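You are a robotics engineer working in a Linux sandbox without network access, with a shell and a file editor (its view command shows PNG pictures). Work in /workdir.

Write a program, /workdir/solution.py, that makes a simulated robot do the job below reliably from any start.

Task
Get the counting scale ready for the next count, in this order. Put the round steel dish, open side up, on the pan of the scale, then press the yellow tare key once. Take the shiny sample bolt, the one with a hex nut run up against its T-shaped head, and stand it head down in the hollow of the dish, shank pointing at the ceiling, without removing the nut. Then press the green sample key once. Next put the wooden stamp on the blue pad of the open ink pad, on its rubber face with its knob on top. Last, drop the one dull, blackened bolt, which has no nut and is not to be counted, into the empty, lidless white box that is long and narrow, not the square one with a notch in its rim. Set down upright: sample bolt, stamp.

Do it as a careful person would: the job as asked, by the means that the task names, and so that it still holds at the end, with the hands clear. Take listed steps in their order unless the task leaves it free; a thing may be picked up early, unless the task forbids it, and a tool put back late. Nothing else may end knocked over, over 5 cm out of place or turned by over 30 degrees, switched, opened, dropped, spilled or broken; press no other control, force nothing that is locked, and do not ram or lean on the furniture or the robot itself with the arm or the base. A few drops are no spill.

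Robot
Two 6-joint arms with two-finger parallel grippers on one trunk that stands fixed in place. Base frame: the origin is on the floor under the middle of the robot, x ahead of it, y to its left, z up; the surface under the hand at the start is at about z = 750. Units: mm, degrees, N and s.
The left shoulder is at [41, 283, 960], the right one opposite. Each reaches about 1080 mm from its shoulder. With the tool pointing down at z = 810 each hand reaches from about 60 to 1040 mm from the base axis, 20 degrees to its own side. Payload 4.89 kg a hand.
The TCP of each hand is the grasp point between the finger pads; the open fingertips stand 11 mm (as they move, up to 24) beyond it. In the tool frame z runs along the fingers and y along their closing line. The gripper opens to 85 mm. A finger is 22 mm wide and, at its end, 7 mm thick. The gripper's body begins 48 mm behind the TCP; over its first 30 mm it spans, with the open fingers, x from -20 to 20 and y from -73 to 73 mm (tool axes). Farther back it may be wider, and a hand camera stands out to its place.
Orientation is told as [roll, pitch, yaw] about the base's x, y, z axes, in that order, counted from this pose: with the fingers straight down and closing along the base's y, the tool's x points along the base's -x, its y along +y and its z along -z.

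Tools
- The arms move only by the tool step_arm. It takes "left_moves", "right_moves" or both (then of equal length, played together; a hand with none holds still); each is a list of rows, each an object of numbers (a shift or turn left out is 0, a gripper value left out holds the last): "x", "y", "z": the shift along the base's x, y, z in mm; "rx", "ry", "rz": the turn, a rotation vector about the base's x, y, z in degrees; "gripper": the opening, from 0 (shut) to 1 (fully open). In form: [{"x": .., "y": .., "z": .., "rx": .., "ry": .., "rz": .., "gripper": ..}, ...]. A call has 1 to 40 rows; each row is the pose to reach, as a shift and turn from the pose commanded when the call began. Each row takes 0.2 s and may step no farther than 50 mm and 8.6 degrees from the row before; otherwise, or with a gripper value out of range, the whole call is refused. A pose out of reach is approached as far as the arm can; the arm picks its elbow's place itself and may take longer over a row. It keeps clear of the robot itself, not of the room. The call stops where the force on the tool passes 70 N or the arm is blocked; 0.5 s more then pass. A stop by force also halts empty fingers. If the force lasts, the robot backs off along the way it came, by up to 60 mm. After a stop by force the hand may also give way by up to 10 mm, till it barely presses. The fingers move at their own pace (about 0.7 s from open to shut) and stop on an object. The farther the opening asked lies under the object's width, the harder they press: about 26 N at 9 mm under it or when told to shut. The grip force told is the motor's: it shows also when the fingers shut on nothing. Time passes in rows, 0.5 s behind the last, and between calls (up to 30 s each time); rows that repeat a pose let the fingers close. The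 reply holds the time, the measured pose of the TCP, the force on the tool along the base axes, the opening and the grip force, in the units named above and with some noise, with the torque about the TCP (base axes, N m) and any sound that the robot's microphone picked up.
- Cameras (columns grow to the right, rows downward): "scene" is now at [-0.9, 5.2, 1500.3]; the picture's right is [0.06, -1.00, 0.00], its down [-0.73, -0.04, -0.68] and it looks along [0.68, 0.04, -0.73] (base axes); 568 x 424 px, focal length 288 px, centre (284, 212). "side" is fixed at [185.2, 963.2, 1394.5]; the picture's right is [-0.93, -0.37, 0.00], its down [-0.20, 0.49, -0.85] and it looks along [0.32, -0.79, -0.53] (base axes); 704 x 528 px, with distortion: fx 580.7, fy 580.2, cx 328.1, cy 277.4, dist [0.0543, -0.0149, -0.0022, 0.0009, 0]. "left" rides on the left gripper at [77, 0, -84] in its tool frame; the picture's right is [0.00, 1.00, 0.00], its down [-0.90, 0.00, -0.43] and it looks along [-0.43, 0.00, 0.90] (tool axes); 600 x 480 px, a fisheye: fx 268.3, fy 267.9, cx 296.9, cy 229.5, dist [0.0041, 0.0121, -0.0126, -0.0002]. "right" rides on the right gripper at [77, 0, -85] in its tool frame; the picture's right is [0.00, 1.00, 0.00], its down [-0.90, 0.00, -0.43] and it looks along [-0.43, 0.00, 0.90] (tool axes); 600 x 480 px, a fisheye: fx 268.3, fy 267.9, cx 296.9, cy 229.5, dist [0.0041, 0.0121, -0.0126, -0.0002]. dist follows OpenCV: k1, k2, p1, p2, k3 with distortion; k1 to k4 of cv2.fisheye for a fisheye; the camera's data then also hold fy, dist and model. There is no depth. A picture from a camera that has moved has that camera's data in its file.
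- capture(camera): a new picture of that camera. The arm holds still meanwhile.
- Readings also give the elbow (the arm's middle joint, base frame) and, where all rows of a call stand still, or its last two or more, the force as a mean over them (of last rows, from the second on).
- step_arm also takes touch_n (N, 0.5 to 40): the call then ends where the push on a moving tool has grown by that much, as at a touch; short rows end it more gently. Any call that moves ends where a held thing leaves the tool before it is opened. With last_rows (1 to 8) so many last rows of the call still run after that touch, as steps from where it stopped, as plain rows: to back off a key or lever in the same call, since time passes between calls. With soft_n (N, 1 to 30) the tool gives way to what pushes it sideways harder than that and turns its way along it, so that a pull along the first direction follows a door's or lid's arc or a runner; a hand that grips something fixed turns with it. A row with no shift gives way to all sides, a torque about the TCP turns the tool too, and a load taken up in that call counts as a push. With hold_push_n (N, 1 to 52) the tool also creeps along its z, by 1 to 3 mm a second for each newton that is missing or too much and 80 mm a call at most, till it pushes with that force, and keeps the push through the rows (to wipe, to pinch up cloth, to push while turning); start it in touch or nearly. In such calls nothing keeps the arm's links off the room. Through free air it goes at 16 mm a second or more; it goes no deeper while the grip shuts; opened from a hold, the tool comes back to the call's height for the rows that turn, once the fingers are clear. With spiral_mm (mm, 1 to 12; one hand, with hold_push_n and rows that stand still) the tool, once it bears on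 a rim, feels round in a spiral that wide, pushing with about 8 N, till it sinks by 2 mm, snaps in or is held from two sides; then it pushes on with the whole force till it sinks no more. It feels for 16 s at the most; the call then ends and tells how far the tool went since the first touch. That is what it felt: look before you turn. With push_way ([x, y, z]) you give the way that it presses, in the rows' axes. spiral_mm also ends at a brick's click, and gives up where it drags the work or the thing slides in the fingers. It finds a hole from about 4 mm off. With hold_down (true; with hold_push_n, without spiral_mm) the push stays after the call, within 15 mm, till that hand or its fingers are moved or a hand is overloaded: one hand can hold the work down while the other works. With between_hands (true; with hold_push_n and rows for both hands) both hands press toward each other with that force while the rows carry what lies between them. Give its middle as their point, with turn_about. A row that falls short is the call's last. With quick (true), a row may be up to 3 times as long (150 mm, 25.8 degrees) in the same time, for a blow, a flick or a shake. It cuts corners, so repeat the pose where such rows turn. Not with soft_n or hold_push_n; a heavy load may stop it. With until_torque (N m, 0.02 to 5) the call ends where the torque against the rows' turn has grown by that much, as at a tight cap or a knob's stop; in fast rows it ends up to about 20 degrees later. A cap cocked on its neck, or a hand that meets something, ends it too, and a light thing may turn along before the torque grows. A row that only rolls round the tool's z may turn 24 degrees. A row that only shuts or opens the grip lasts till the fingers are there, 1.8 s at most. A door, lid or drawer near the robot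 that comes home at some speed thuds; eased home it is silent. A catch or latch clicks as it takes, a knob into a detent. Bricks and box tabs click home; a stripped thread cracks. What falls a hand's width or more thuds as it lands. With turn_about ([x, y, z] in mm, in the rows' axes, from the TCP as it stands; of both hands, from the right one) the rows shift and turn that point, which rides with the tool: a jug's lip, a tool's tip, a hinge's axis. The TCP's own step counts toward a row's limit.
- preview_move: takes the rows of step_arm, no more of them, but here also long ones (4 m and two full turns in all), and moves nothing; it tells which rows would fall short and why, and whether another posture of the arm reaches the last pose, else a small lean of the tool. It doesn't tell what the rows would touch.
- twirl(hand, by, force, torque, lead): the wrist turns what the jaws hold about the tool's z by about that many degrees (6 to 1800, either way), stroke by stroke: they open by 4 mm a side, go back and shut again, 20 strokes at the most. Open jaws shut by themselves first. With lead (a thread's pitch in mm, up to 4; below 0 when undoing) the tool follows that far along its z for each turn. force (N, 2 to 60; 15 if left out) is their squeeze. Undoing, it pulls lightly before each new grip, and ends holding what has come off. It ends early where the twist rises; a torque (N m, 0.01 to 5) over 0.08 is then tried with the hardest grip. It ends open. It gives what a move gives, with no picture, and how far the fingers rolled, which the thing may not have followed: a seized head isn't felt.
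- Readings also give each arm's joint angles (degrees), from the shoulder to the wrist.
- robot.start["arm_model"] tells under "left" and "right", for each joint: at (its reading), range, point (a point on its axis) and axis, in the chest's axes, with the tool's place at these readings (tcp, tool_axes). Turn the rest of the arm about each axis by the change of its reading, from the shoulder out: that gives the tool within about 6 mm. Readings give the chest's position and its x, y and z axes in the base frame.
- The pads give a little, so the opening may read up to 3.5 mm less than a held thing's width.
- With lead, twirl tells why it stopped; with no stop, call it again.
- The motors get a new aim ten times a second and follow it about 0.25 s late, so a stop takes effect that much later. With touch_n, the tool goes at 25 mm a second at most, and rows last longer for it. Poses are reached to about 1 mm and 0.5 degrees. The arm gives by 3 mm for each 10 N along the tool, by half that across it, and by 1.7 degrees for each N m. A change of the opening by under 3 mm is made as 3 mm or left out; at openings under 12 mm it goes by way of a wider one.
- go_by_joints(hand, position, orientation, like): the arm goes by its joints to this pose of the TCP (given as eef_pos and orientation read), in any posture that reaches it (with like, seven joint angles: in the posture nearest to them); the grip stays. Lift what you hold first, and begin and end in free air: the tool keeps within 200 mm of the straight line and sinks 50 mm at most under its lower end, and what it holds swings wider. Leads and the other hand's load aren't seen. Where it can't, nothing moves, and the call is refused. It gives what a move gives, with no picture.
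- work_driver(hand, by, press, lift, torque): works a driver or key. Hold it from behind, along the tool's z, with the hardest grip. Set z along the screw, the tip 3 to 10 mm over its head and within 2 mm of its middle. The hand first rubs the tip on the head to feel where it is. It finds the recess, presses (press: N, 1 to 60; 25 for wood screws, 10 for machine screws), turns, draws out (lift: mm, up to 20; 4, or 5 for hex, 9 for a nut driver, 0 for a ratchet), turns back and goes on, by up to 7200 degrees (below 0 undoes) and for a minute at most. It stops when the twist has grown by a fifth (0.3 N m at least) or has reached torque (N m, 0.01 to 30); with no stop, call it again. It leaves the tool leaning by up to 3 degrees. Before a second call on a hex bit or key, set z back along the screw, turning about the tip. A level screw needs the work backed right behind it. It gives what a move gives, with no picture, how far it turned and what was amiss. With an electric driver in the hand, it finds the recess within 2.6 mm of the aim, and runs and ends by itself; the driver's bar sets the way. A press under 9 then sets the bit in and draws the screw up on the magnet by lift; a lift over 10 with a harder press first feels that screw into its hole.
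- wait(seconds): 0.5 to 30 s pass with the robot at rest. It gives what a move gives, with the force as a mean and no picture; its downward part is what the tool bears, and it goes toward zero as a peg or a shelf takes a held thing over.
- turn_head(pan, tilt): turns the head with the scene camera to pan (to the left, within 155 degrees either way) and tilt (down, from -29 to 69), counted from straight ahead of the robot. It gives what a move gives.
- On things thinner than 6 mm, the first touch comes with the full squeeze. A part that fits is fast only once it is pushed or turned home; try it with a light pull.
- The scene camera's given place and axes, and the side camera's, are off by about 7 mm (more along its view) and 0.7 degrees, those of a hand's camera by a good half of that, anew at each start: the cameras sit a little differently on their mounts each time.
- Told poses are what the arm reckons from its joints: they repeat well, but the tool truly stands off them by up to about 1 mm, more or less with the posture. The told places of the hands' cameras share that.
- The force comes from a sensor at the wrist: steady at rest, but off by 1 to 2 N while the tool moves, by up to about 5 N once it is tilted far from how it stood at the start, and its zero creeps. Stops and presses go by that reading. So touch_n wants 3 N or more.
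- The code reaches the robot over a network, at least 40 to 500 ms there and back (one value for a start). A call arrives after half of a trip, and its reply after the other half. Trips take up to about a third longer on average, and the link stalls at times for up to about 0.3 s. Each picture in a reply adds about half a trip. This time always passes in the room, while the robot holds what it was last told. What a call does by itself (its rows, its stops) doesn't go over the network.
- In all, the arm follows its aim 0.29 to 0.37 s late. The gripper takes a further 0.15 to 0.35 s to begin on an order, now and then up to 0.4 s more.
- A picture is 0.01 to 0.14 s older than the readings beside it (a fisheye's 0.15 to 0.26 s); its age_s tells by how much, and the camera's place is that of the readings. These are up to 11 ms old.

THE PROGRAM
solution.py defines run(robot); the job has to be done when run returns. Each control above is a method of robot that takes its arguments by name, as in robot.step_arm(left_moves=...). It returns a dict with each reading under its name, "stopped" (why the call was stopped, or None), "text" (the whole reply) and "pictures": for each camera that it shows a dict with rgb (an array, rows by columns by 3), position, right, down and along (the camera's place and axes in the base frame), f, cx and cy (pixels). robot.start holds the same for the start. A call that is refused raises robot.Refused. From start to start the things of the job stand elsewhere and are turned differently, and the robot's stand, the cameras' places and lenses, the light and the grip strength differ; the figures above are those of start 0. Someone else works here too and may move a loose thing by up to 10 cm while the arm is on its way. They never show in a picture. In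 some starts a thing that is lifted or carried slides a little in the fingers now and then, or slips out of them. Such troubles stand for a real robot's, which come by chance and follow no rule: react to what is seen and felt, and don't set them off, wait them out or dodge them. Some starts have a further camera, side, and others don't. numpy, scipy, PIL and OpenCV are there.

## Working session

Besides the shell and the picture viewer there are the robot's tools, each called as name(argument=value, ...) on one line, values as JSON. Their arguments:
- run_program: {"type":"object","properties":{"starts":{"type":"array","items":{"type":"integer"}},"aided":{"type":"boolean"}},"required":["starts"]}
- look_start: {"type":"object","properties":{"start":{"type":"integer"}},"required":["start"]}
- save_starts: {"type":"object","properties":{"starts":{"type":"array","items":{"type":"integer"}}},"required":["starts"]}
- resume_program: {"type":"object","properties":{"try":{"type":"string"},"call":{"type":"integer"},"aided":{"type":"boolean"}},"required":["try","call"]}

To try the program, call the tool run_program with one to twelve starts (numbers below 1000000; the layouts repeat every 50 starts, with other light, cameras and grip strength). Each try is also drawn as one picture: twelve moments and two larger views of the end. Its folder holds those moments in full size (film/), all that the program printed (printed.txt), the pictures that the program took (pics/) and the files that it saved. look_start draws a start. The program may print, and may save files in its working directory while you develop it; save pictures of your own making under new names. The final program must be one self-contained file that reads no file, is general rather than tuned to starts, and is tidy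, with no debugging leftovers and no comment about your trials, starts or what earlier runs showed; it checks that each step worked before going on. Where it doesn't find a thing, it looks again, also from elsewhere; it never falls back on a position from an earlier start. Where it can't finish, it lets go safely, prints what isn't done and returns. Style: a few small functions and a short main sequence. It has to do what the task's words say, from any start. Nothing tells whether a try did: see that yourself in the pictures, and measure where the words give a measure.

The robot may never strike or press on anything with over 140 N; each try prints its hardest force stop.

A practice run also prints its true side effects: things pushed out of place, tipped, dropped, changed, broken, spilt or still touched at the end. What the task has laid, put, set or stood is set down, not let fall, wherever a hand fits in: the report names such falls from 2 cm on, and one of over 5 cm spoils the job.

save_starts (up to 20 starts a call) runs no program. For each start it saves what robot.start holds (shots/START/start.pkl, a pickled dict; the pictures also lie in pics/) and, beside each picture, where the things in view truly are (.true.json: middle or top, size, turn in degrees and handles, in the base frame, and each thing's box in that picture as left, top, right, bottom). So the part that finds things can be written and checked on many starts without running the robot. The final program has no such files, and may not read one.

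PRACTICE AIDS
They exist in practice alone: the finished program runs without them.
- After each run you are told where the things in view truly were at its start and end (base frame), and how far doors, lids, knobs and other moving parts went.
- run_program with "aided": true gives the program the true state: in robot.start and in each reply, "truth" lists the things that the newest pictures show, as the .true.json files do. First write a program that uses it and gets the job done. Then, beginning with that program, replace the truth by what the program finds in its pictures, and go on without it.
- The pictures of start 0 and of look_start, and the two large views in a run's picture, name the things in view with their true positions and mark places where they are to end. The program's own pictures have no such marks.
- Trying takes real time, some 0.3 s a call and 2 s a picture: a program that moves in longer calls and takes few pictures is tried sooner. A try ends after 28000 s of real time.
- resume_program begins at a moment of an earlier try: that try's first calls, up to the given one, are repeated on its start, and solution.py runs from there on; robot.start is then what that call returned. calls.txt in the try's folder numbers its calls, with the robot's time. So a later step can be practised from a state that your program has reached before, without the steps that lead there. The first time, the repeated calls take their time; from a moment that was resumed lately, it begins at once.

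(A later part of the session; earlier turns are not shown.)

run_program(starts=[2,118,121,122,123,128,137,139], aided=true)

```text
start 2: the program ran to its end; ended at 401 s after 282 calls; force stops 0; side effects: none; picture: runs/012_start2/film.png
truly, at the start (base frame, mm): steel parts dish middle [373.0, 83.0, 771.0], turned 174.0 degrees; scale pan top [435.0, -300.0, 812.0], turned -90.0 degrees; tare key middle [321.0, -324.0, 789.0], slid to -0.0 (shut 0.0, open 2.0); sample bolt middle [520.0, -48.0, 757.0], turned 90.0 degrees; dish top [373.0, 83.0, 764.0], turned 174.0 degrees; sample key middle [321.0, -350.0, 789.0], slid to -0.0 (shut 0.0, open 2.0); rubber stamp middle [528.0, 49.0, 789.0], turned -176.0 degrees; ink pad top [349.0, 378.0, 764.0], turned -119.0 degrees; blackened t-bolt middle [341.0, 229.0, 755.0], turned -67.0 degrees; oblong lidless box middle [987.0, 176.0, 800.0], turned -139.0 degrees; shipping carton near flap middle [742.0, -240.0, 1113.0], turned to -0.0 degrees (shut 0.0, open 150.0); t-bolt middle [773.0, 278.0, 755.0], turned 70.0 degrees; t-bolt middle [772.0, 385.0, 755.0], turned 82.0 degrees; free end of the plastic sheet middle [754.0, 239.0, 752.0], its own corners [[609.0, 612.0, 750.0], [707.0, 33.0, 751.0], [981.0, -15.0, 750.0], [748.0, 593.0, 751.0]], 100% lying open; scale pan middle [435.0, -300.0, 808.0], turned -90.0 degrees; t-bolt middle [798.0, 325.0, 755.0], turned -72.0 degrees
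truly, at the end (base frame, mm): steel parts dish middle [434.0, -294.0, 833.0], turned 178.0 degrees; scale pan top [436.0, -300.0, 812.0], turned -90.0 degrees; tare key middle [321.0, -324.0, 789.0], slid to -0.0 (shut 0.0, open 2.0); sample bolt middle [435.0, -293.0, 854.0], turned -90.0 degrees; dish top [434.0, -294.0, 826.0], turned 178.0 degrees; sample key middle [321.0, -350.0, 789.0], slid to -0.0 (shut 0.0, open 2.0); rubber stamp middle [349.0, 375.0, 803.0], turned -121.0 degrees; ink pad top [349.0, 378.0, 764.0], turned -119.0 degrees; blackened t-bolt middle [990.0, 173.0, 758.0], turned -8.0 degrees; oblong lidless box middle [987.0, 176.0, 800.0], turned -139.0 degrees; reject bin middle [410.0, -690.0, 812.0], turned -90.0 degrees; bore gauge middle [350.0, -500.0, 778.0], turned -90.0 degrees; part-filled box left dust flap middle [426.0, -839.0, 865.0], turned to 120.0 degrees (shut 0.0, open 120.0); power key middle [321.0, -403.0, 789.0], slid to -0.0 (shut 0.0, open 2.0); hex nut middle [435.0, -293.0, 837.0], turned -90.0 degrees; clear key middle [321.0, -377.0, 789.0], slid to -0.0 (shut 0.0, open 2.0)
truly, parts that move: tare key slides from 0 (shut) to 2 (open) mm: -0 at the start, -0 to 1.7 on the way, -0 at the end; sample key slides from 0 (shut) to 2 (open) mm: -0 at the start, -0 to 1.4 on the way, -0 at the end; shipping carton near flap turns from 0 (shut) to 150 (open) degrees: -0 at the start, -0 to -0 on the way, -0 at the end; part-filled box left dust flap turns from 0 (shut) to 120 (open) degrees: 120 at the start, 120 to 120 on the way, 120 at the end; power key slides from 0 (shut) to 2 (open) mm: -0 at the start, -0 to -0 on the way, -0 at the end; clear key slides from 0 (shut) to 2 (open) mm: -0 at the start, -0 to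 -0 on the way, -0 at the end; oblong lidless box dust flap turns from 0 (shut) to 124 (open) degrees: 124 at the start, 124 to 124 on the way, 124 at the end; notched box dust flap turns from 0 (shut) to 205 (open) degrees: 205 at the start, 205 to 205 on the way, 205 at the end
All steps are done.

start 118: the program ran to its end; ended at 380 s after 272 calls; force stops 0; side effects: none; picture: runs/012_start118/film.png
truly, at the start (base frame, mm): steel parts dish middle [370.0, -5.0, 771.0], turned 96.0 degrees; scale pan top [435.0, -250.0, 812.0], turned -90.0 degrees; tare key middle [321.0, -274.0, 789.0], slid to -0.0 (shut 0.0, open 2.0); sample bolt middle [520.0, 2.0, 757.0], turned 90.0 degrees; dish top [370.0, -5.0, 764.0], turned 96.0 degrees; sample key middle [321.0, -300.0, 789.0], slid to -0.0 (shut 0.0, open 2.0); rubber stamp middle [464.0, 134.0, 789.0], turned 173.0 degrees; ink pad top [396.0, 456.0, 764.0], turned -103.0 degrees; blackened t-bolt middle [412.0, 227.0, 755.0], turned 138.0 degrees; oblong lidless box middle [987.0, 226.0, 800.0], turned -139.0 degrees; shipping carton near flap middle [742.0, -190.0, 1113.0], turned to -0.0 degrees (shut 0.0, open 150.0); scale pan middle [435.0, -250.0, 808.0], turned -90.0 degrees; counting scale middle [405.0, -250.0, 777.0], turned -90.0 degrees; shipping carton right flap middle [858.0, -324.0, 1119.0], turned to -0.0 degrees (shut 0.0, open 150.0); hex nut middle [520.0, 19.0, 759.0], turned 90.0 degrees; shipping carton left flap middle [915.0, -149.0, 1119.0], turned to -0.0 degrees (shut 0.0, open 150.0)
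truly, at the end (base frame, mm): steel parts dish middle [444.0, -259.0, 833.0], turned 100.0 degrees; scale pan top [435.0, -250.0, 812.0], turned -90.0 degrees; tare key middle [321.0, -274.0, 789.0], slid to -0.0 (shut 0.0, open 2.0); sample bolt middle [445.0, -260.0, 854.0], turned -91.0 degrees; dish top [444.0, -259.0, 826.0], turned 100.0 degrees; sample key middle [321.0, -300.0, 789.0], slid to -0.0 (shut 0.0, open 2.0); rubber stamp middle [395.0, 452.0, 803.0], turned -104.0 degrees; ink pad top [396.0, 456.0, 764.0], turned -103.0 degrees; blackened t-bolt middle [984.0, 225.0, 758.0], turned 177.0 degrees; oblong lidless box middle [987.0, 226.0, 800.0], turned -139.0 degrees; part-filled box left dust flap middle [426.0, -789.0, 865.0], turned to 120.0 degrees (shut 0.0, open 120.0); reject bin middle [410.0, -640.0, 812.0], turned -90.0 degrees; bore gauge middle [350.0, -450.0, 778.0], turned -90.0 degrees; part-filled box lid middle [573.0, -863.0, 948.0], turned to 112.0 degrees (shut 0.0, open 112.0); ink pad middle [431.0, 448.0, 758.0], turned -103.0 degrees; power key middle [321.0, -353.0, 789.0], slid to -0.0 (shut 0.0, open 2.0)
truly, parts that move: tare key slides from 0 (shut) to 2 (open) mm: -0 at the start, -0 to 1 on the way, -0 at the end; sample key slides from 0 (shut) to 2 (open) mm: -0 at the start, -0 to 1.3 on the way, -0 at the end; shipping carton near flap turns from 0 (shut) to 150 (open) degrees: -0 at the start, -0 to -0 on the way, -0 at the end; shipping carton right flap turns from 0 (shut) to 150 (open) degrees: -0 at the start, -0 to -0 on the way, -0 at the end; shipping carton left flap turns from 0 (shut) to 150 (open) degrees: -0 at the start, -0 to -0 on the way, -0 at the end; clear key slides from 0 (shut) to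 2 (open) mm: -0 at the start, -0 to -0 on the way, -0 at the end; power key slides from 0 (shut) to 2 (open) mm: -0 at the start, -0 to -0 on the way, -0 at the end; part-filled box left dust flap turns from 0 (shut) to 120 (open) degrees: 120 at the start, 120 to 120 on the way, 120 at the end
All steps are done.

start 121: the program ran to its end; ended at 486 s after 389 calls; force stops 0; side effects: none; picture: runs/012_start121/film.png
truly, at the start (base frame, mm): steel parts dish middle [401.0, -4.0, 771.0], turned 171.0 degrees; scale pan top [435.0, -300.0, 812.0], turned -90.0 degrees; tare key middle [321.0, -324.0, 789.0], slid to -0.0 (shut 0.0, open 2.0); sample bolt middle [520.0, -48.0, 757.0], turned 90.0 degrees; dish top [401.0, -4.0, 764.0], turned 171.0 degrees; sample key middle [321.0, -350.0, 789.0], slid to -0.0 (shut 0.0, open 2.0); rubber stamp middle [557.0, 57.0, 789.0], turned -60.0 degrees; ink pad top [377.0, 234.0, 764.0], turned 11.0 degrees; blackened t-bolt middle [337.0, 117.0, 755.0], turned -2.0 degrees; oblong lidless box middle [987.0, 176.0, 800.0], turned -139.0 degrees; shipping carton near flap middle [742.0, -240.0, 1113.0], turned to -0.0 degrees (shut 0.0, open 150.0); scale pan middle [435.0, -300.0, 808.0], turned -90.0 degrees; hex nut middle [520.0, -31.0, 759.0], turned 90.0 degrees; counting scale middle [405.0, -300.0, 777.0], turned -90.0 degrees; ink pad middle [370.0, 270.0, 758.0], turned 11.0 degrees; free end of the plastic sheet middle [754.0, 239.0, 752.0], its own corners [[609.0, 612.0, 750.0], [707.0, 33.0, 751.0], [981.0, -15.0, 750.0], [748.0, 593.0, 751.0]], 100% lying open
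truly, at the end (base frame, mm): steel parts dish middle [433.0, -296.0, 833.0], turned 173.0 degrees; scale pan top [436.0, -300.0, 812.0], turned -90.0 degrees; tare key middle [321.0, -324.0, 789.0], slid to -0.0 (shut 0.0, open 2.0); sample bolt middle [433.0, -294.0, 854.0], turned -90.0 degrees; dish top [433.0, -296.0, 826.0], turned 173.0 degrees; sample key middle [321.0, -350.0, 789.0], slid to -0.0 (shut 0.0, open 2.0); rubber stamp middle [376.0, 235.0, 803.0], turned 10.0 degrees; ink pad top [377.0, 234.0, 764.0], turned 11.0 degrees; blackened t-bolt middle [337.0, 117.0, 755.0], turned -2.0 degrees; oblong lidless box middle [987.0, 176.0, 800.0], turned -139.0 degrees; reject bin middle [410.0, -690.0, 812.0], turned -90.0 degrees; bore gauge middle [350.0, -500.0, 778.0], turned -90.0 degrees; part-filled box left dust flap middle [426.0, -839.0, 865.0], turned to 120.0 degrees (shut 0.0, open 120.0); power key middle [321.0, -403.0, 789.0], slid to -0.0 (shut 0.0, open 2.0); hex nut middle [433.0, -294.0, 837.0], turned -90.0 degrees; clear key middle [321.0, -377.0, 789.0], slid to -0.0 (shut 0.0, open 2.0)
truly, parts that move: tare key slides from 0 (shut) to 2 (open) mm: -0 at the start, -0 to 1.3 on the way, -0 at the end; sample key slides from 0 (shut) to 2 (open) mm: -0 at the start, -0 to 1.3 on the way, -0 at the end; shipping carton near flap turns from 0 (shut) to 150 (open) degrees: -0 at the start, -0 to -0 on the way, -0 at the end; clear key slides from 0 (shut) to 2 (open) mm: -0 at the start, -0 to -0 on the way, -0 at the end; part-filled box left dust flap turns from 0 (shut) to 120 (open) degrees: 120 at the start, 120 to 120 on the way, 120 at the end; power key slides from 0 (shut) to 2 (open) mm: -0 at the start, -0 to -0 on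 the way, -0 at the end; oblong lidless box dust flap turns from 0 (shut) to 124 (open) degrees: 124 at the start, 124 to 124 on the way, 124 at the end; shipping carton left flap turns from 0 (shut) to 150 (open) degrees: -0 at the start, -0 to -0 on the way, -0 at the end
Trouble: the hand has no room or no reach there
Trouble: the hand has no room or no reach there
Trouble: the hand has no room or no reach there
Trouble: the hand has no room or no reach there
Trouble: the hand has no room or no reach there
Trouble: the hand has no room or no reach there
Trouble: the hand has no room or no reach there
Not done: dropping the blackened bolt into the box

start 122: the program ran to its end; ended at 418 s after 294 calls; force stops 0; side effects: none; picture: runs/012_start122/film.png
truly, at the start (base frame, mm): steel parts dish middle [441.0, 56.0, 771.0], turned 3.0 degrees; scale pan top [485.0, -200.0, 812.0], turned -90.0 degrees; tare key middle [371.0, -224.0, 789.0], slid to -0.0 (shut 0.0, open 2.0); sample bolt middle [570.0, 52.0, 757.0], turned 90.0 degrees; dish top [441.0, 56.0, 764.0], turned 3.0 degrees; sample key middle [371.0, -250.0, 789.0], slid to -0.0 (shut 0.0, open 2.0); rubber stamp middle [478.0, 211.0, 789.0], turned 38.0 degrees; ink pad top [465.0, 429.0, 764.0], turned 131.0 degrees; blackened t-bolt middle [565.0, 197.0, 755.0], turned -165.0 degrees; oblong lidless box middle [1037.0, 276.0, 800.0], turned -139.0 degrees; shipping carton near flap middle [792.0, -140.0, 1113.0], turned to -0.0 degrees (shut 0.0, open 150.0); scale pan middle [485.0, -200.0, 808.0], turned -90.0 degrees; shipping carton right flap middle [908.0, -274.0, 1119.0], turned to -0.0 degrees (shut 0.0, open 150.0); counting scale middle [455.0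, -200.0, 777.0], turned -90.0 degrees; shipping carton left flap middle [965.0, -99.0, 1119.0], turned to -0.0 degrees (shut 0.0, open 150.0); clear key middle [371.0, -277.0, 789.0], slid to -0.0 (shut 0.0, open 2.0)
truly, at the end (base frame, mm): steel parts dish middle [486.0, -198.0, 833.0], turned -10.0 degrees; scale pan top [485.0, -200.0, 812.0], turned -90.0 degrees; tare key middle [371.0, -224.0, 789.0], slid to -0.0 (shut 0.0, open 2.0); sample bolt middle [486.0, -198.0, 854.0], turned -91.0 degrees; dish top [486.0, -198.0, 826.0], turned -10.0 degrees; sample key middle [371.0, -250.0, 789.0], slid to -0.0 (shut 0.0, open 2.0); rubber stamp middle [463.0, 430.0, 803.0], turned -49.0 degrees; ink pad top [465.0, 429.0, 764.0], turned 131.0 degrees; blackened t-bolt middle [1036.0, 276.0, 758.0], turned 178.0 degrees; oblong lidless box middle [1037.0, 276.0, 800.0], turned -139.0 degrees; part-filled box left dust flap middle [476.0, -739.0, 865.0], turned to 120.0 degrees (shut 0.0, open 120.0); reject bin middle [460.0, -590.0, 812.0], turned -90.0 degrees; part-filled box lid middle [623.0, -813.0, 948.0], turned to 112.0 degrees (shut 0.0, open 112.0); bore gauge middle [400.0, -400.0, 778.0], turned -90.0 degrees; ink pad middle [437.0, 405.0, 758.0], turned 131.0 degrees; power key middle [371.0, -303.0, 789.0], slid to -0.0 (shut 0.0, open 2.0)
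truly, parts that move: tare key slides from 0 (shut) to 2 (open) mm: -0 at the start, -0 to 1.3 on the way, -0 at the end; sample key slides from 0 (shut) to 2 (open) mm: -0 at the start, -0 to 1.3 on the way, -0 at the end; shipping carton near flap turns from 0 (shut) to 150 (open) degrees: -0 at the start, -0 to -0 on the way, -0 at the end; shipping carton right flap turns from 0 (shut) to 150 (open) degrees: -0 at the start, -0 to -0 on the way, -0 at the end; shipping carton left flap turns from 0 (shut) to 150 (open) degrees: -0 at the start, -0 to -0 on the way, -0 at the end; clear key slides from 0 (shut) to 2 (open) mm: -0 at the start, -0 to -0 on the way, -0 at the end; power key slides from 0 (shut) to 2 (open) mm: -0 at the start, -0 to -0 on the way, -0 at the end; part-filled box left dust flap turns from 0 (shut) to 120 (open) degrees: 120 at the start, 120 to 120 on the way, 120 at the end
Trouble: stopped in row 5 (left hand): the held thing left the tool; the commanded pose is now the measured one
All steps are done.

start 123: the program ran to its end; ended at 634 s after 419 calls; force stops 0; side effects: none; picture: runs/012_start123/film.png
truly, at the start (base frame, mm): steel parts dish middle [433.0, -4.0, 771.0], turned 136.0 degrees; scale pan top [485.0, -250.0, 812.0], turned -90.0 degrees; tare key middle [371.0, -274.0, 789.0], slid to -0.0 (shut 0.0, open 2.0); sample bolt middle [570.0, 2.0, 757.0], turned 90.0 degrees; dish top [433.0, -4.0, 764.0], turned 136.0 degrees; sample key middle [371.0, -300.0, 789.0], slid to -0.0 (shut 0.0, open 2.0); rubber stamp middle [361.0, 206.0, 789.0], turned 34.0 degrees; ink pad top [399.0, 401.0, 764.0], turned 169.0 degrees; blackened t-bolt middle [436.0, 213.0, 755.0], turned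 -100.0 degrees; oblong lidless box middle [1037.0, 226.0, 800.0], turned -139.0 degrees; shipping carton near flap middle [792.0, -190.0, 1113.0], turned to -0.0 degrees (shut 0.0, open 150.0); shipping carton right flap middle [908.0, -324.0, 1119.0], turned to -0.0 degrees (shut 0.0, open 150.0); scale pan middle [485.0, -250.0, 808.0], turned -90.0 degrees; counting scale middle [455.0, -250.0, 777.0], turned -90.0 degrees; shipping carton left flap middle [965.0, -149.0, 1119.0], turned to -0.0 degrees (shut 0.0, open 150.0); shipping carton middle [936.0, -237.0, 933.0], turned -108.0 degrees
truly, at the end (base frame, mm): steel parts dish middle [485.0, -246.0, 833.0], turned 135.0 degrees; scale pan top [485.0, -250.0, 812.0], turned -90.0 degrees; tare key middle [371.0, -274.0, 789.0], slid to -0.0 (shut 0.0, open 2.0); sample bolt middle [486.0, -245.0, 854.0], turned -89.0 degrees; dish top [485.0, -246.0, 826.0], turned 135.0 degrees; sample key middle [371.0, -300.0, 789.0], slid to -0.0 (shut 0.0, open 2.0); rubber stamp middle [396.0, 403.0, 803.0], turned -10.0 degrees; ink pad top [399.0, 401.0, 764.0], turned 169.0 degrees; blackened t-bolt middle [1033.0, 226.0, 758.0], turned 178.0 degrees; oblong lidless box middle [1037.0, 226.0, 800.0], turned -139.0 degrees; part-filled box left dust flap middle [476.0, -789.0, 865.0], turned to 120.0 degrees (shut 0.0, open 120.0); reject bin middle [460.0, -640.0, 812.0], turned -90.0 degrees; bore gauge middle [400.0, -450.0, 778.0], turned -90.0 degrees; part-filled box lid middle [623.0, -863.0, 948.0], turned to 112.0 degrees (shut 0.0, open 112.0); power key middle [371.0, -353.0, 789.0], slid to -0.0 (shut 0.0, open 2.0); clear key middle [371.0, -327.0, 789.0], slid to -0.0 (shut 0.0, open 2.0)
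truly, parts that move: tare key slides from 0 (shut) to 2 (open) mm: -0 at the start, -0 to 1.2 on the way, -0 at the end; sample key slides from 0 (shut) to 2 (open) mm: -0 at the start, -0 to 1.2 on the way, -0 at the end; shipping carton near flap turns from 0 (shut) to 150 (open) degrees: -0 at the start, -0 to -0 on the way, -0 at the end; shipping carton right flap turns from 0 (shut) to 150 (open) degrees: -0 at the start, -0 to -0 on the way, -0 at the end; shipping carton left flap turns from 0 (shut) to 150 (open) degrees: -0 at the start, -0 to -0 on the way, -0 at the end; clear key slides from 0 (shut) to 2 (open) mm: -0 at the start, -0 to -0 on the way, -0 at the end; power key slides from 0 (shut) to 2 (open) mm: -0 at the start, -0 to -0 on the way, -0 at the end; part-filled box left dust flap turns from 0 (shut) to 120 (open) degrees: 120 at the start, 120 to 120 on the way, 120 at the end
Trouble: the hand has no room or no reach there
Trouble: the hand has no room or no reach there
Trouble: the hand has no room or no reach there
All steps are done.

start 128: the program ran to its end; ended at 434 s after 287 calls; force stops 0; side effects: none; picture: runs/012_start128/film.png
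truly, at the start (base frame, mm): steel parts dish middle [417.0, 107.0, 771.0], turned 101.0 degrees; scale pan top [485.0, -250.0, 812.0], turned -90.0 degrees; tare key middle [371.0, -274.0, 789.0], slid to -0.0 (shut 0.0, open 2.0); sample bolt middle [570.0, 2.0, 757.0], turned 90.0 degrees; dish top [417.0, 107.0, 764.0], turned 101.0 degrees; sample key middle [371.0, -300.0, 789.0], slid to -0.0 (shut 0.0, open 2.0); rubber stamp middle [543.0, 481.0, 789.0], turned 140.0 degrees; ink pad top [494.0, 340.0, 764.0], turned 92.0 degrees; blackened t-bolt middle [591.0, 93.0, 755.0], turned 151.0 degrees; oblong lidless box middle [1037.0, 226.0, 800.0], turned -139.0 degrees; shipping carton near flap middle [792.0, -190.0, 1113.0], turned to -0.0 degrees (shut 0.0, open 150.0); scale pan middle [485.0, -250.0, 808.0], turned -90.0 degrees; counting scale middle [455.0, -250.0, 777.0], turned -90.0 degrees; hex nut middle [570.0, 19.0, 759.0], turned 90.0 degrees; clear key middle [371.0, -327.0, 789.0], slid to -0.0 (shut 0.0, open 2.0); power key middle [371.0, -353.0, 789.0], slid to -0.0 (shut 0.0, open 2.0)
truly, at the end (base frame, mm): steel parts dish middle [484.0, -248.0, 833.0], turned 103.0 degrees; scale pan top [485.0, -250.0, 812.0], turned -90.0 degrees; tare key middle [371.0, -274.0, 789.0], slid to -0.0 (shut 0.0, open 2.0); sample bolt middle [483.0, -248.0, 854.0], turned -89.0 degrees; dish top [484.0, -248.0, 826.0], turned 103.0 degrees; sample key middle [371.0, -300.0, 789.0], slid to -0.0 (shut 0.0, open 2.0); rubber stamp middle [493.0, 342.0, 803.0], turned 91.0 degrees; ink pad top [494.0, 340.0, 764.0], turned 92.0 degrees; blackened t-bolt middle [1037.0, 225.0, 758.0], turned 176.0 degrees; oblong lidless box middle [1037.0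, 226.0, 800.0], turned -139.0 degrees; part-filled box left dust flap middle [476.0, -789.0, 865.0], turned to 120.0 degrees (shut 0.0, open 120.0); reject bin middle [460.0, -640.0, 812.0], turned -90.0 degrees; bore gauge middle [400.0, -450.0, 778.0], turned -90.0 degrees; part-filled box lid middle [623.0, -863.0, 948.0], turned to 112.0 degrees (shut 0.0, open 112.0); power key middle [371.0, -353.0, 789.0], slid to -0.0 (shut 0.0, open 2.0); clear key middle [371.0, -327.0, 789.0], slid to -0.0 (shut 0.0, open 2.0)
truly, parts that move: tare key slides from 0 (shut) to 2 (open) mm: -0 at the start, -0 to 1.2 on the way, -0 at the end; sample key slides from 0 (shut) to 2 (open) mm: -0 at the start, -0 to 1.3 on the way, -0 at the end; shipping carton near flap turns from 0 (shut) to 150 (open) degrees: -0 at the start, -0 to -0 on the way, -0 at the end; clear key slides from 0 (shut) to 2 (open) mm: -0 at the start, -0 to -0 on the way, -0 at the end; power key slides from 0 (shut) to 2 (open) mm: -0 at the start, -0 to -0 on the way, -0 at the end; part-filled box left dust flap turns from 0 (shut) to 120 (open) degrees: 120 at the start, 120 to 120 on the way, 120 at the end; part-filled box lid turns from 0 (shut) to 112 (open) degrees: 112 at the start, 112 to 112 on the way, 112 at the end; oblong lidless box dust flap turns from 0 (shut) to 124 (open) degrees: 124 at the start, 124 to 124 on the way, 124 at the end
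All steps are done.

start 137: the program ran to its end; ended at 463 s after 317 calls; force stops 0; side effects: none; picture: runs/012_start137/film.png
truly, at the start (base frame, mm): steel parts dish middle [443.0, -74.0, 771.0], turned 88.0 degrees; scale pan top [485.0, -300.0, 812.0], turned -90.0 degrees; tare key middle [371.0, -324.0, 789.0], slid to -0.0 (shut 0.0, open 2.0); sample bolt middle [570.0, -48.0, 757.0], turned 90.0 degrees; dish top [443.0, -74.0, 764.0], turned 88.0 degrees; sample key middle [371.0, -350.0, 789.0], slid to -0.0 (shut 0.0, open 2.0); rubber stamp middle [396.0, 127.0, 789.0], turned 39.0 degrees; ink pad top [480.0, 406.0, 764.0], turned 29.0 degrees; blackened t-bolt middle [477.0, 101.0, 755.0], turned -92.0 degrees; oblong lidless box middle [1037.0, 176.0, 800.0], turned -139.0 degrees; scale pan middle [485.0, -300.0, 808.0], turned -90.0 degrees; shipping carton near flap middle [792.0, -240.0, 1113.0], turned to -0.0 degrees (shut 0.0, open 150.0); counting scale middle [455.0, -300.0, 777.0], turned -90.0 degrees; clear key middle [371.0, -377.0, 789.0], slid to -0.0 (shut 0.0, open 2.0); power key middle [371.0, -403.0, 789.0], slid to -0.0 (shut 0.0, open 2.0); hex nut middle [570.0, -31.0, 759.0], turned 90.0 degrees
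truly, at the end (base frame, mm): steel parts dish middle [486.0, -298.0, 833.0], turned 103.0 degrees; scale pan top [485.0, -300.0, 812.0], turned -90.0 degrees; tare key middle [371.0, -324.0, 789.0], slid to -0.0 (shut 0.0, open 2.0); sample bolt middle [487.0, -304.0, 854.0], turned -91.0 degrees; dish top [486.0, -298.0, 826.0], turned 103.0 degrees; sample key middle [371.0, -350.0, 789.0], slid to -0.0 (shut 0.0, open 2.0); rubber stamp middle [478.0, 405.0, 803.0], turned 28.0 degrees; ink pad top [480.0, 406.0, 764.0], turned 29.0 degrees; blackened t-bolt middle [1028.0, 177.0, 758.0], turned 173.0 degrees; oblong lidless box middle [1037.0, 176.0, 800.0], turned -139.0 degrees; bore gauge middle [400.0, -500.0, 778.0], turned -90.0 degrees; reject bin middle [460.0, -690.0, 812.0], turned -90.0 degrees; power key middle [371.0, -403.0, 789.0], slid to -0.0 (shut 0.0, open 2.0); part-filled box left dust flap middle [476.0, -839.0, 865.0], turned to 120.0 degrees (shut 0.0, open 120.0); clear key middle [371.0, -377.0, 789.0], slid to -0.0 (shut 0.0, open 2.0); hex nut middle [487.0, -304.0, 837.0], turned -91.0 degrees
truly, parts that move: tare key slides from 0 (shut) to 2 (open) mm: -0 at the start, -0 to 1.7 on the way, -0 at the end; sample key slides from 0 (shut) to 2 (open) mm: -0 at the start, -0 to 1.8 on the way, -0 at the end; shipping carton near flap turns from 0 (shut) to 150 (open) degrees: -0 at the start, -0 to -0 on the way, -0 at the end; clear key slides from 0 (shut) to 2 (open) mm: -0 at the start, -0 to -0 on the way, -0 at the end; power key slides from 0 (shut) to 2 (open) mm: -0 at the start, -0 to -0 on the way, -0 at the end; part-filled box left dust flap turns from 0 (shut) to 120 (open) degrees: 120 at the start, 120 to 120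 on the way, 120 at the end; oblong lidless box dust flap turns from 0 (shut) to 124 (open) degrees: 124 at the start, 124 to 124 on the way, 124 at the end; notched box dust flap turns from 0 (shut) to 205 (open) degrees: 205 at the start, 205 to 205 on the way, 205 at the end
Trouble: stopped in row 5 (left hand): the held thing left the tool; the commanded pose is now the measured one
All steps are done.

start 139: the program ran to its end; ended at 393 s after 266 calls; force stops 0; side effects: none; picture: runs/012_start139/film.png
truly, at the start (base frame, mm): steel parts dish middle [467.0, 47.0, 771.0], turned 95.0 degrees; scale pan top [485.0, -200.0, 812.0], turned -90.0 degrees; tare key middle [371.0, -224.0, 789.0], slid to -0.0 (shut 0.0, open 2.0); sample bolt middle [570.0, 52.0, 757.0], turned 90.0 degrees; dish top [467.0, 47.0, 764.0], turned 95.0 degrees; sample key middle [371.0, -250.0, 789.0], slid to -0.0 (shut 0.0, open 2.0); rubber stamp middle [521.0, 214.0, 789.0], turned -148.0 degrees; ink pad top [525.0, 491.0, 764.0], turned 1.0 degrees; blackened t-bolt middle [347.0, 219.0, 755.0], turned -119.0 degrees; oblong lidless box middle [1037.0, 276.0, 800.0], turned -139.0 degrees; shipping carton near flap middle [792.0, -140.0, 1113.0], turned to -0.0 degrees (shut 0.0, open 150.0); scale pan middle [485.0, -200.0, 808.0], turned -90.0 degrees; counting scale middle [455.0, -200.0, 777.0], turned -90.0 degrees; clear key middle [371.0, -277.0, 789.0], slid to -0.0 (shut 0.0, open 2.0); shipping carton right flap middle [908.0, -274.0, 1119.0], turned to -0.0 degrees (shut 0.0, open 150.0); power key middle [371.0, -303.0, 789.0], slid to -0.0 (shut 0.0, open 2.0)
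truly, at the end (base frame, mm): steel parts dish middle [484.0, -210.0, 833.0], turned 78.0 degrees; scale pan top [485.0, -200.0, 812.0], turned -90.0 degrees; tare key middle [371.0, -224.0, 789.0], slid to -0.0 (shut 0.0, open 2.0); sample bolt middle [484.0, -209.0, 854.0], turned -91.0 degrees; dish top [484.0, -210.0, 826.0], turned 78.0 degrees; sample key middle [371.0, -250.0, 789.0], slid to -0.0 (shut 0.0, open 2.0); rubber stamp middle [523.0, 490.0, 803.0], turned -179.0 degrees; ink pad top [525.0, 491.0, 764.0], turned 1.0 degrees; blackened t-bolt middle [1035.0, 273.0, 758.0], turned -180.0 degrees; oblong lidless box middle [1037.0, 276.0, 800.0], turned -139.0 degrees; part-filled box left dust flap middle [476.0, -739.0, 865.0], turned to 120.0 degrees (shut 0.0, open 120.0); reject bin middle [460.0, -590.0, 812.0], turned -90.0 degrees; part-filled box lid middle [623.0, -813.0, 948.0], turned to 112.0 degrees (shut 0.0, open 112.0); bore gauge middle [400.0, -400.0, 778.0], turned -90.0 degrees; ink pad middle [524.0, 527.0, 758.0], turned 1.0 degrees; power key middle [371.0, -303.0, 789.0], slid to -0.0 (shut 0.0, open 2.0)
truly, parts that move: tare key slides from 0 (shut) to 2 (open) mm: -0 at the start, -0 to 1.7 on the way, -0 at the end; sample key slides from 0 (shut) to 2 (open) mm: -0 at the start, -0 to 1.3 on the way, -0 at the end; shipping carton near flap turns from 0 (shut) to 150 (open) degrees: -0 at the start, -0 to -0 on the way, -0 at the end; clear key slides from 0 (shut) to 2 (open) mm: -0 at the start, -0 to -0 on the way, -0 at the end; shipping carton right flap turns from 0 (shut) to 150 (open) degrees: -0 at the start, -0 to -0 on the way, -0 at the end; power key slides from 0 (shut) to 2 (open) mm: -0 at the start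, -0 to -0 on the way, -0 at the end; part-filled box left dust flap turns from 0 (shut) to 120 (open) degrees: 120 at the start, 120 to 120 on the way, 120 at the end; part-filled box lid turns from 0 (shut) to 112 (open) degrees: 112 at the start, 112 to 112 on the way, 112 at the end
All steps are done.
```

```bash
cd /workdir; ls; ls dev; ls runs | tail -20; cat dev/build.sh; cat dev/p0_head.py dev/p1_see.py
```

```text
dev
pics
runs
shots
solution.py
start0
aided_v1.py
base.py
bolts.py
build.sh
cam.py
clean.py
common.py
ed.py
harness.py
kin.py
lib.py
lp.py
m0.png
m1.png
mont.py
p0_head.py
p1_see.py
p2_arm.py
p3_bench.py
p4_job.py
pics.py
t_b.py
t_b2.py
t_b3.py
t_b4.py
t_c.py
t_cal.py
t_coarse.py
t_fine.py
tab.py
x_data.py
x_data2.py
007_start7
007_start8
008_start14
009_start11
009_start14
010_start15
010_start21
010_start27
010_start30
010_start36
010_start39
011_start14
012_start118
012_start121
012_start122
012_start123
012_start128
012_start137
012_start139
012_start2
#!/bin/bash
# build.sh [dev [inject.py]]
cd /workdir/dev
cat p0_head.py p1_see.py p2_arm.py p3_bench.py p4_job.py > clean.py
cp clean.py ../solution.py
if [ "$1" = dev ]; then cat harness.py >> ../solution.py; python - "$2" >> ../solution.py <<'P'
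import sys
print('INJECT=%r'%(open(sys.argv[1]).read() if sys.argv[1] else ''))
P
fi
python -m pyflakes clean.py 2>/dev/null; python -c "import runpy;runpy.run_path('/workdir/solution.py')"; wc -l clean.py
"""Gets the counting scale ready: dish, tare, sample bolt, sample key, stamp, blackened bolt.

The left hand carries everything and the right hand presses the keys. Things are found by matching
their outlines in pictures redrawn as maps of a level plane. Units are mm, degrees and N.
"""
from contextlib import suppress
from copy import copy
from dataclasses import astuple, dataclass, field
from functools import cached_property
from itertools import product

import cv2
import numpy as np
from scipy.optimize import least_squares
from scipy.spatial.transform import Rotation

# Heights in the base frame.
BENCH = 750.0
KEY_TOP = BENCH + 42
PAN_TOP = BENCH + 62
TRAVEL = BENCH + 200

# Sizes of the things.
DISH_RADIUS, DISH_HEIGHT, DISH_FLOOR, DISH_FLARE = 75.0, 42.0, 14.0, 20.0
BOLT_LENGTH, BOLT_SLOPE, SHANK = 57.0, 5.0, 10.0
STAMP_SIZE, KNOB = (62.0, 30.0), 68.0
PAD_SIZE, PAD_HEIGHT = (96.0, 58.0), 14.0
BOX_SIZE, BOX_HEIGHT = (208.0, 142.0), 100.0

# The scale in its own frame: from the tare key, x toward the pan and y toward the displays.
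KEYS = {"yellow": (0.0, 0.0), "green": (0.0, -26.3), "red": (0.0, -79.0)}
PAN_MIDDLE, PAN_SIZE, SCALE_SIZE = (114.0, 24.0), (165.0, 242.0), (230.0, 250.0)

# The robot: where its left arm can work, from where on it has to lean the tool, and its fingers' length.
WORK_AREA = np.array([(230.0, -450.0), (1200.0, -450.0), (1200.0, 750.0), (230.0, 750.0)])
SHOULDER = np.array([41.0, 283.0, 960.0])
FAR = 800.0
FINGERTIPS = 23.3
SLANT = 33.0

DOWN = np.diag([-1.0, 1.0, -1.0])
UP = np.array([0.0, 0.0, 1.0])


class Trouble(Exception):
    """A step that went wrong."""


class Cramped(Exception):
    """The sample bolt lies where the slanting grasp does not fit."""


# ---------------------------------------------------------------- geometry

def turn(axis, degrees):
    """The rotation matrix for the rotation vector `axis` times `degrees`."""
    return cv2.Rodrigues(np.asarray(axis, float) * np.radians(degrees))[0]


def rotation_vector(matrix):
    return Rotation.from_matrix(matrix).as_rotvec(degrees=True)


def heading(degrees):
    """The level unit vector at this angle from the base's x."""
    return np.array([np.cos(np.radians(degrees)), np.sin(np.radians(degrees)), 0.0])


def bearing(vector):
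    return float(np.degrees(np.arctan2(vector[1], vector[0])))


def wrap(degrees, period=360):
    return (degrees + period / 2) % period - period / 2


def at_height(point, z):
    return np.array([point[0], point[1], z], float)


def apart(a, b):
    """The level distance between two points."""
    return float(np.hypot(a[0] - b[0], a[1] - b[1]))


def rectangle(length, width, middle=0.0):
    return np.array([(1, 1), (-1, 1), (-1, -1), (1, -1)]) * (length / 2, width / 2) + (middle, 0)


def circle(radius):
    return np.array([radius * heading(a)[:2] for a in range(0, 360, 10)])


def outside(outline, points):
    """How far each point lies outside an outline, seen from above; below 0 where it lies inside."""
    return np.array([-cv2.pointPolygonTest(np.float32(outline), (float(p[0]), float(p[1])), True) for p in points])


def within(outline, point):
    return outside(outline, [point])[0] < 0


def along(outline, spacing):
    """Evenly spaced points on a closed outline, and its direction (radians) at each."""
    points, directions = [], []
    for a, b in zip(outline, np.roll(outline, -1, axis=0)):
        count = max(1, round(np.linalg.norm(b - a) / spacing))
        points += [a + (b - a) * (i + 0.5) / count for i in range(count)]
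        directions += [np.arctan2(b[1] - a[1], b[0] - a[0])] * count
    return np.array(points), np.array(directions)


@dataclass
class Found:
    """Where a thing is: the middle of its foot, its turn, and how well it matched."""
    place: np.ndarray
    yaw: float = 0.0
    score: float = 0.0

    def point(self, local, z=None):
        """A point of the thing's own frame, in the base frame."""
        point = self.place + local[0] * heading(self.yaw) + local[1] * heading(self.yaw + 90)
        return point if z is None else at_height(point, z)

    def points(self, outline):
        return np.asarray(outline) @ turn(UP, self.yaw)[:2, :2].T + self.place[:2]




# ---------------------------------------------------------------- pictures

# Hue, its spread, and the least saturation.
HUES = {"yellow": (45, 16, 0.40), "green": (138, 30, 0.22), "red": (2, 16, 0.40),
        "blue": (222, 18, 0.28), "brown": (27, 20, 0.24)}


class View:
    """A picture with its camera; `mount` corrects the camera's told place and axes."""

    def __init__(self, picture, mount=np.zeros(6)):
        self.picture = picture
        u, _, vt = np.linalg.svd(np.array([picture[k] for k in ("right", "down", "along")]).T)
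        self.place = np.array(picture["position"]) + u @ vt @ mount[:3]
        self.axes = u @ vt @ turn(mount[3:], 1)
        self.fisheye = picture.get("model") == "fisheye"

    @cached_property
    def rgb(self):
        """The picture with its colour cast taken out."""
        rgb = self.picture["rgb"].astype(np.float32)
        few = rgb[::6, ::6].reshape(-1, 3)
        top = few.max(axis=1)
        grey = few[(top > 50) & (top < 240) & (np.ptp(few, axis=1) < 0.25 * top)]
        if len(grey) < 100:
            return rgb
        return rgb / np.median(grey / grey.mean(axis=1, keepdims=True), axis=0)

    def project(self, points):
        """The pixels at which these points of the base frame show."""
        p = self.picture
        x, y, z = np.moveaxis((points - self.place) @ self.axes, -1, 0)
        if self.fisheye:
            radius = np.hypot(x, y) + 1e-9
            angle = np.arctan2(radius, z)
            scale = angle * np.polyval([*p["dist"][::-1], 1], angle ** 2) / radius
        else:
            scale = 1 / np.maximum(z, 1e-3)
        return np.stack([p["f"] * x * scale + p["cx"], p.get("fy", p["f"]) * y * scale + p["cy"]], -1)

    def sample(self, grid):
        """The colours at a grid of points, and which of them show clear of the fingers."""
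        pixels = np.float32(self.project(np.asarray(grid)))
        rows, columns = self.rgb.shape[:2]
        u, v = pixels[..., 0], pixels[..., 1]
        shown = (u > 2) & (u < columns - 3) & (v > 2) & (v < rows - 3)
        if self.fisheye:
            fingers = np.where(np.abs(u - columns / 2) < 0.21 * columns, 0.54, 0.68) * rows
            shown &= (np.hypot(u - columns / 2, v - rows / 2) < 0.47 * columns) & (v < fingers)
        return cv2.remap(self.rgb, pixels, None, cv2.INTER_LINEAR), shown

    def tipped(self, foot):
        """The view with the room so turned that what stands at `foot` lies at the origin, top toward -x."""
        facing = heading(bearing(self.place - foot))
        frame = np.array([-UP, np.cross(facing, -UP), facing])
        view = copy(self)
        view.place, view.axes = frame @ (self.place - foot), frame @ self.axes
        return view


class Map:
    """A view redrawn on a level plane: rows run along the base's x and columns along its y."""

    def __init__(self, view, middle, half, cell):
        self.cell = cell
        counts = np.ceil(np.broadcast_to(half, 2) / cell)
        x, y = (middle[i] + cell * np.arange(-n, n + 1) for i, n in enumerate(counts))
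        self.grid = np.stack(np.meshgrid(x, y, [middle[2]], indexing="ij"), -1)[:, :, 0]
        self.rgb, self.shown = view.sample(self.grid)
        self.blur = max(0.8, 0.8 * np.linalg.norm(view.place - middle) / view.picture["f"] / cell)

    def colour(self, name):
        """How well each cell has the named colour, from 0 to 1."""
        if name == "steel":
            return self.steel()
        hue, spread, least = HUES[name]
        h, s, v = cv2.split(cv2.cvtColor(self.rgb, cv2.COLOR_RGB2HSV))
        fit = np.clip(3 * (1 - np.abs(wrap(h - hue)) / spread) + 0.5, 0, 1)
        return fit * np.clip((s - least) / 0.1 + 0.5, 0, 1) * (v > 12) * self.shown

    def steel(self):
        """Steel is less green than the bench round it; shadows are only bluer or yellower."""
        light = np.log(cv2.GaussianBlur(self.rgb, (0, 0), max(self.blur, 1.2 / self.cell)) + 10)
        tint = np.clip(128 + 1000 * (light @ (0.5, -1, 0.5)), 0, 255)
        ground = cv2.medianBlur(np.uint8(tint), 2 * round(25 / self.cell) + 1)
        return np.clip((tint - ground) / 22, -0.3, 1) * self.shown

    def edges(self):
        """Edge strength from 0 to 1, as a complex number whose angle is twice the edge's direction."""
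        light = cv2.GaussianBlur(np.log(self.rgb + 25), (0, 0), self.blur)
        slope_x, slope_y = np.gradient(light * self.blur, axis=(0, 1))
        square = np.mean((slope_y - 1j * slope_x) ** 2, axis=2)
        size = np.sqrt(np.abs(square))
        usable = cv2.erode(np.uint8(self.shown), np.ones((5, 5))) > 0
        faint = max(0.02, 3 * np.median(size[usable])) if usable.any() else 1.0
        return square / (size * np.hypot(size, faint) + 1e-9) * usable

    def patches(self, mask, least, most=np.inf):
        """The points of each connected patch whose area lies between these many mm^2."""
        _, labels, stats, _ = cv2.connectedComponentsWithStats(np.uint8(mask))
        return [self.grid[labels == i] for i, area in enumerate(stats[:, 4] * self.cell ** 2)
                if i and least < area < most]


@dataclass
class Shape:
    """A thing as seen from above: its outlines, their height over its foot, and its colour."""
    outlines: list
    height: float
    period: int = 0
    colour: str = ""
    halo: float = 6.0

    @property
    def reach(self):
        return max(np.linalg.norm(o, axis=1).max() for o in self.outlines) + 2 * self.halo

    def stencil(self, yaw, cell):
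        """Weights for a map's edges and colour that add up to 1 where the thing fits perfectly."""
        half = int(np.ceil(self.reach / cell))
        stencil = np.zeros((2 * half + 1, 2 * half + 1, 3), np.float32)
        outlines = [o @ turn(UP, yaw)[:2, :2].T / cell + half for o in self.outlines]
        points, directions = map(np.concatenate, zip(*(along(o, 0.5) for o in outlines)))
        weights = np.stack([np.cos(2 * directions), np.sin(2 * directions)], 1) / len(points)
        np.add.at(stencil[..., :2], tuple(np.int32(np.round(points)).T), weights)
        if not self.colour:
            return stencil
        body = np.zeros(stencil.shape[:2], np.uint8)
        for outline in outlines:
            cv2.fillPoly(body, [np.int32(outline[:, ::-1] * 16)], 1, shift=4)
        gap = cv2.distanceTransform(1 - body, cv2.DIST_L2, 3) * cell
        ring = (gap > self.halo) & (gap <= 2 * self.halo + cell / 2)
        stencil[..., 2] = body / body.sum() - ring / ring.sum()
        return stencil / 2


def match(view, shape, middle, half, cell, yaws, count=1):
    """The best places for the shape's foot within `half` of `middle`, the best first."""
    plane = Map(view, middle + shape.height * UP, np.add(half, shape.reach + cell), cell)
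    edges = plane.edges()
    colour = plane.colour(shape.colour) if shape.colour else np.zeros(edges.shape)
    layers = np.float32(np.dstack([edges.real, edges.imag, colour]))
    scores = np.array([cv2.matchTemplate(layers, shape.stencil(yaw, cell), cv2.TM_CCORR) for yaw in yaws])
    best = cv2.GaussianBlur(scores.max(axis=0), (0, 0), 0.7)
    border = (layers.shape[0] - best.shape[0]) // 2
    found = []
    for _ in range(count):
        row, column = np.unravel_index(best.argmax(), best.shape)
        place = at_height(plane.grid[row + border, column + border], middle[2])
        found.append(Found(place, float(yaws[scores[:, row, column].argmax()]), float(best[row, column])))
        cv2.circle(best, (int(column), int(row)), int(0.8 * shape.reach / cell), -1.0, -1)
    return found


def locate(view, shape, middle, half, count=1):
    """Matches the shape coarsely at every turn, then finely round each of the best places."""
    cell = max(1.0, 0.8 * np.linalg.norm(view.place - middle) / view.picture["f"], shape.reach / 60)
    rough = match(view, shape, middle, half, cell, np.arange(0, shape.period or 1, 6), count)
    spread = np.arange(-6, 7, 1.0) if shape.period else np.zeros(1)
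    return [match(view, shape, f.place, 2 * cell, cell / 2, f.yaw + spread)[0] for f in rough]


def find_keys(view, middle, half):
    """The yellow, green and red keys where they stand in a row at the right spacing, or None."""
    middle = at_height(middle, KEY_TOP)
    plane = Map(view, middle, half, max(0.5, np.linalg.norm(view.place - middle) / 600))
    patches = [[p.mean(axis=0) for p in plane.patches(plane.colour(name) > 0.5, 100, 800)] for name in KEYS]
    rows = [np.array(keys) for keys in product(*patches) if apart(keys[0], keys[1]) < 40]
    misfits = [np.abs(scale_from(keys).points(list(KEYS.values())) - keys[:, :2]).max() for keys in rows]
    return rows[np.argmin(misfits)] if rows and min(misfits) < 7 else None


def scale_from(keys):
    """The scale's frame, given the places of its keys."""
    yaw = bearing(keys[0] - keys[2]) - 90
    return Found(Found(np.mean(keys, axis=0), yaw).point(-np.mean(list(KEYS.values()), axis=0)), yaw)


def find_cartons(view):
    """Outlines, with a margin, of the bench that large brown things stand on or hide."""
    plane = Map(view, np.array([650, 100, BENCH]), (330, 900), 4)
    brown = cv2.morphologyEx(np.uint8(plane.colour("brown") > 0.5), cv2.MORPH_OPEN, np.ones((13, 13)))
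    patches = plane.patches(cv2.dilate(brown, np.ones((11, 11))), 30000)
    return [cv2.convexHull(np.float32(patch[:, :2]))[:, 0] for patch in patches]


def has_nut(view, bolt):
    """A bare shank looks the same all along, whereas a nut makes a step in it near the head."""
    grid = [[bolt.point((x, y)) + 6 * UP for y in range(-4, 5)] for x in range(8, 19)]
    light = np.log(view.sample(grid)[0].mean(axis=2) + 10)
    steps = [light[i + 4:i + 7].mean(axis=0) - light[i:i + 3].mean(axis=0) for i in range(5)]
    return np.abs(steps).mean(axis=1).max() > 0.15


def is_dull(view, bolt):
    """Whether the shank is darker than the ground round it."""
    shank = view.sample([[bolt.point((x, y)) + 6 * UP for y in range(-4, 5)] for x in range(-24, 20)])[0]
    ground = view.sample([[bolt.point(p) for p in circle(45)]])[0]
    return shank.mean() < np.median(ground)
```

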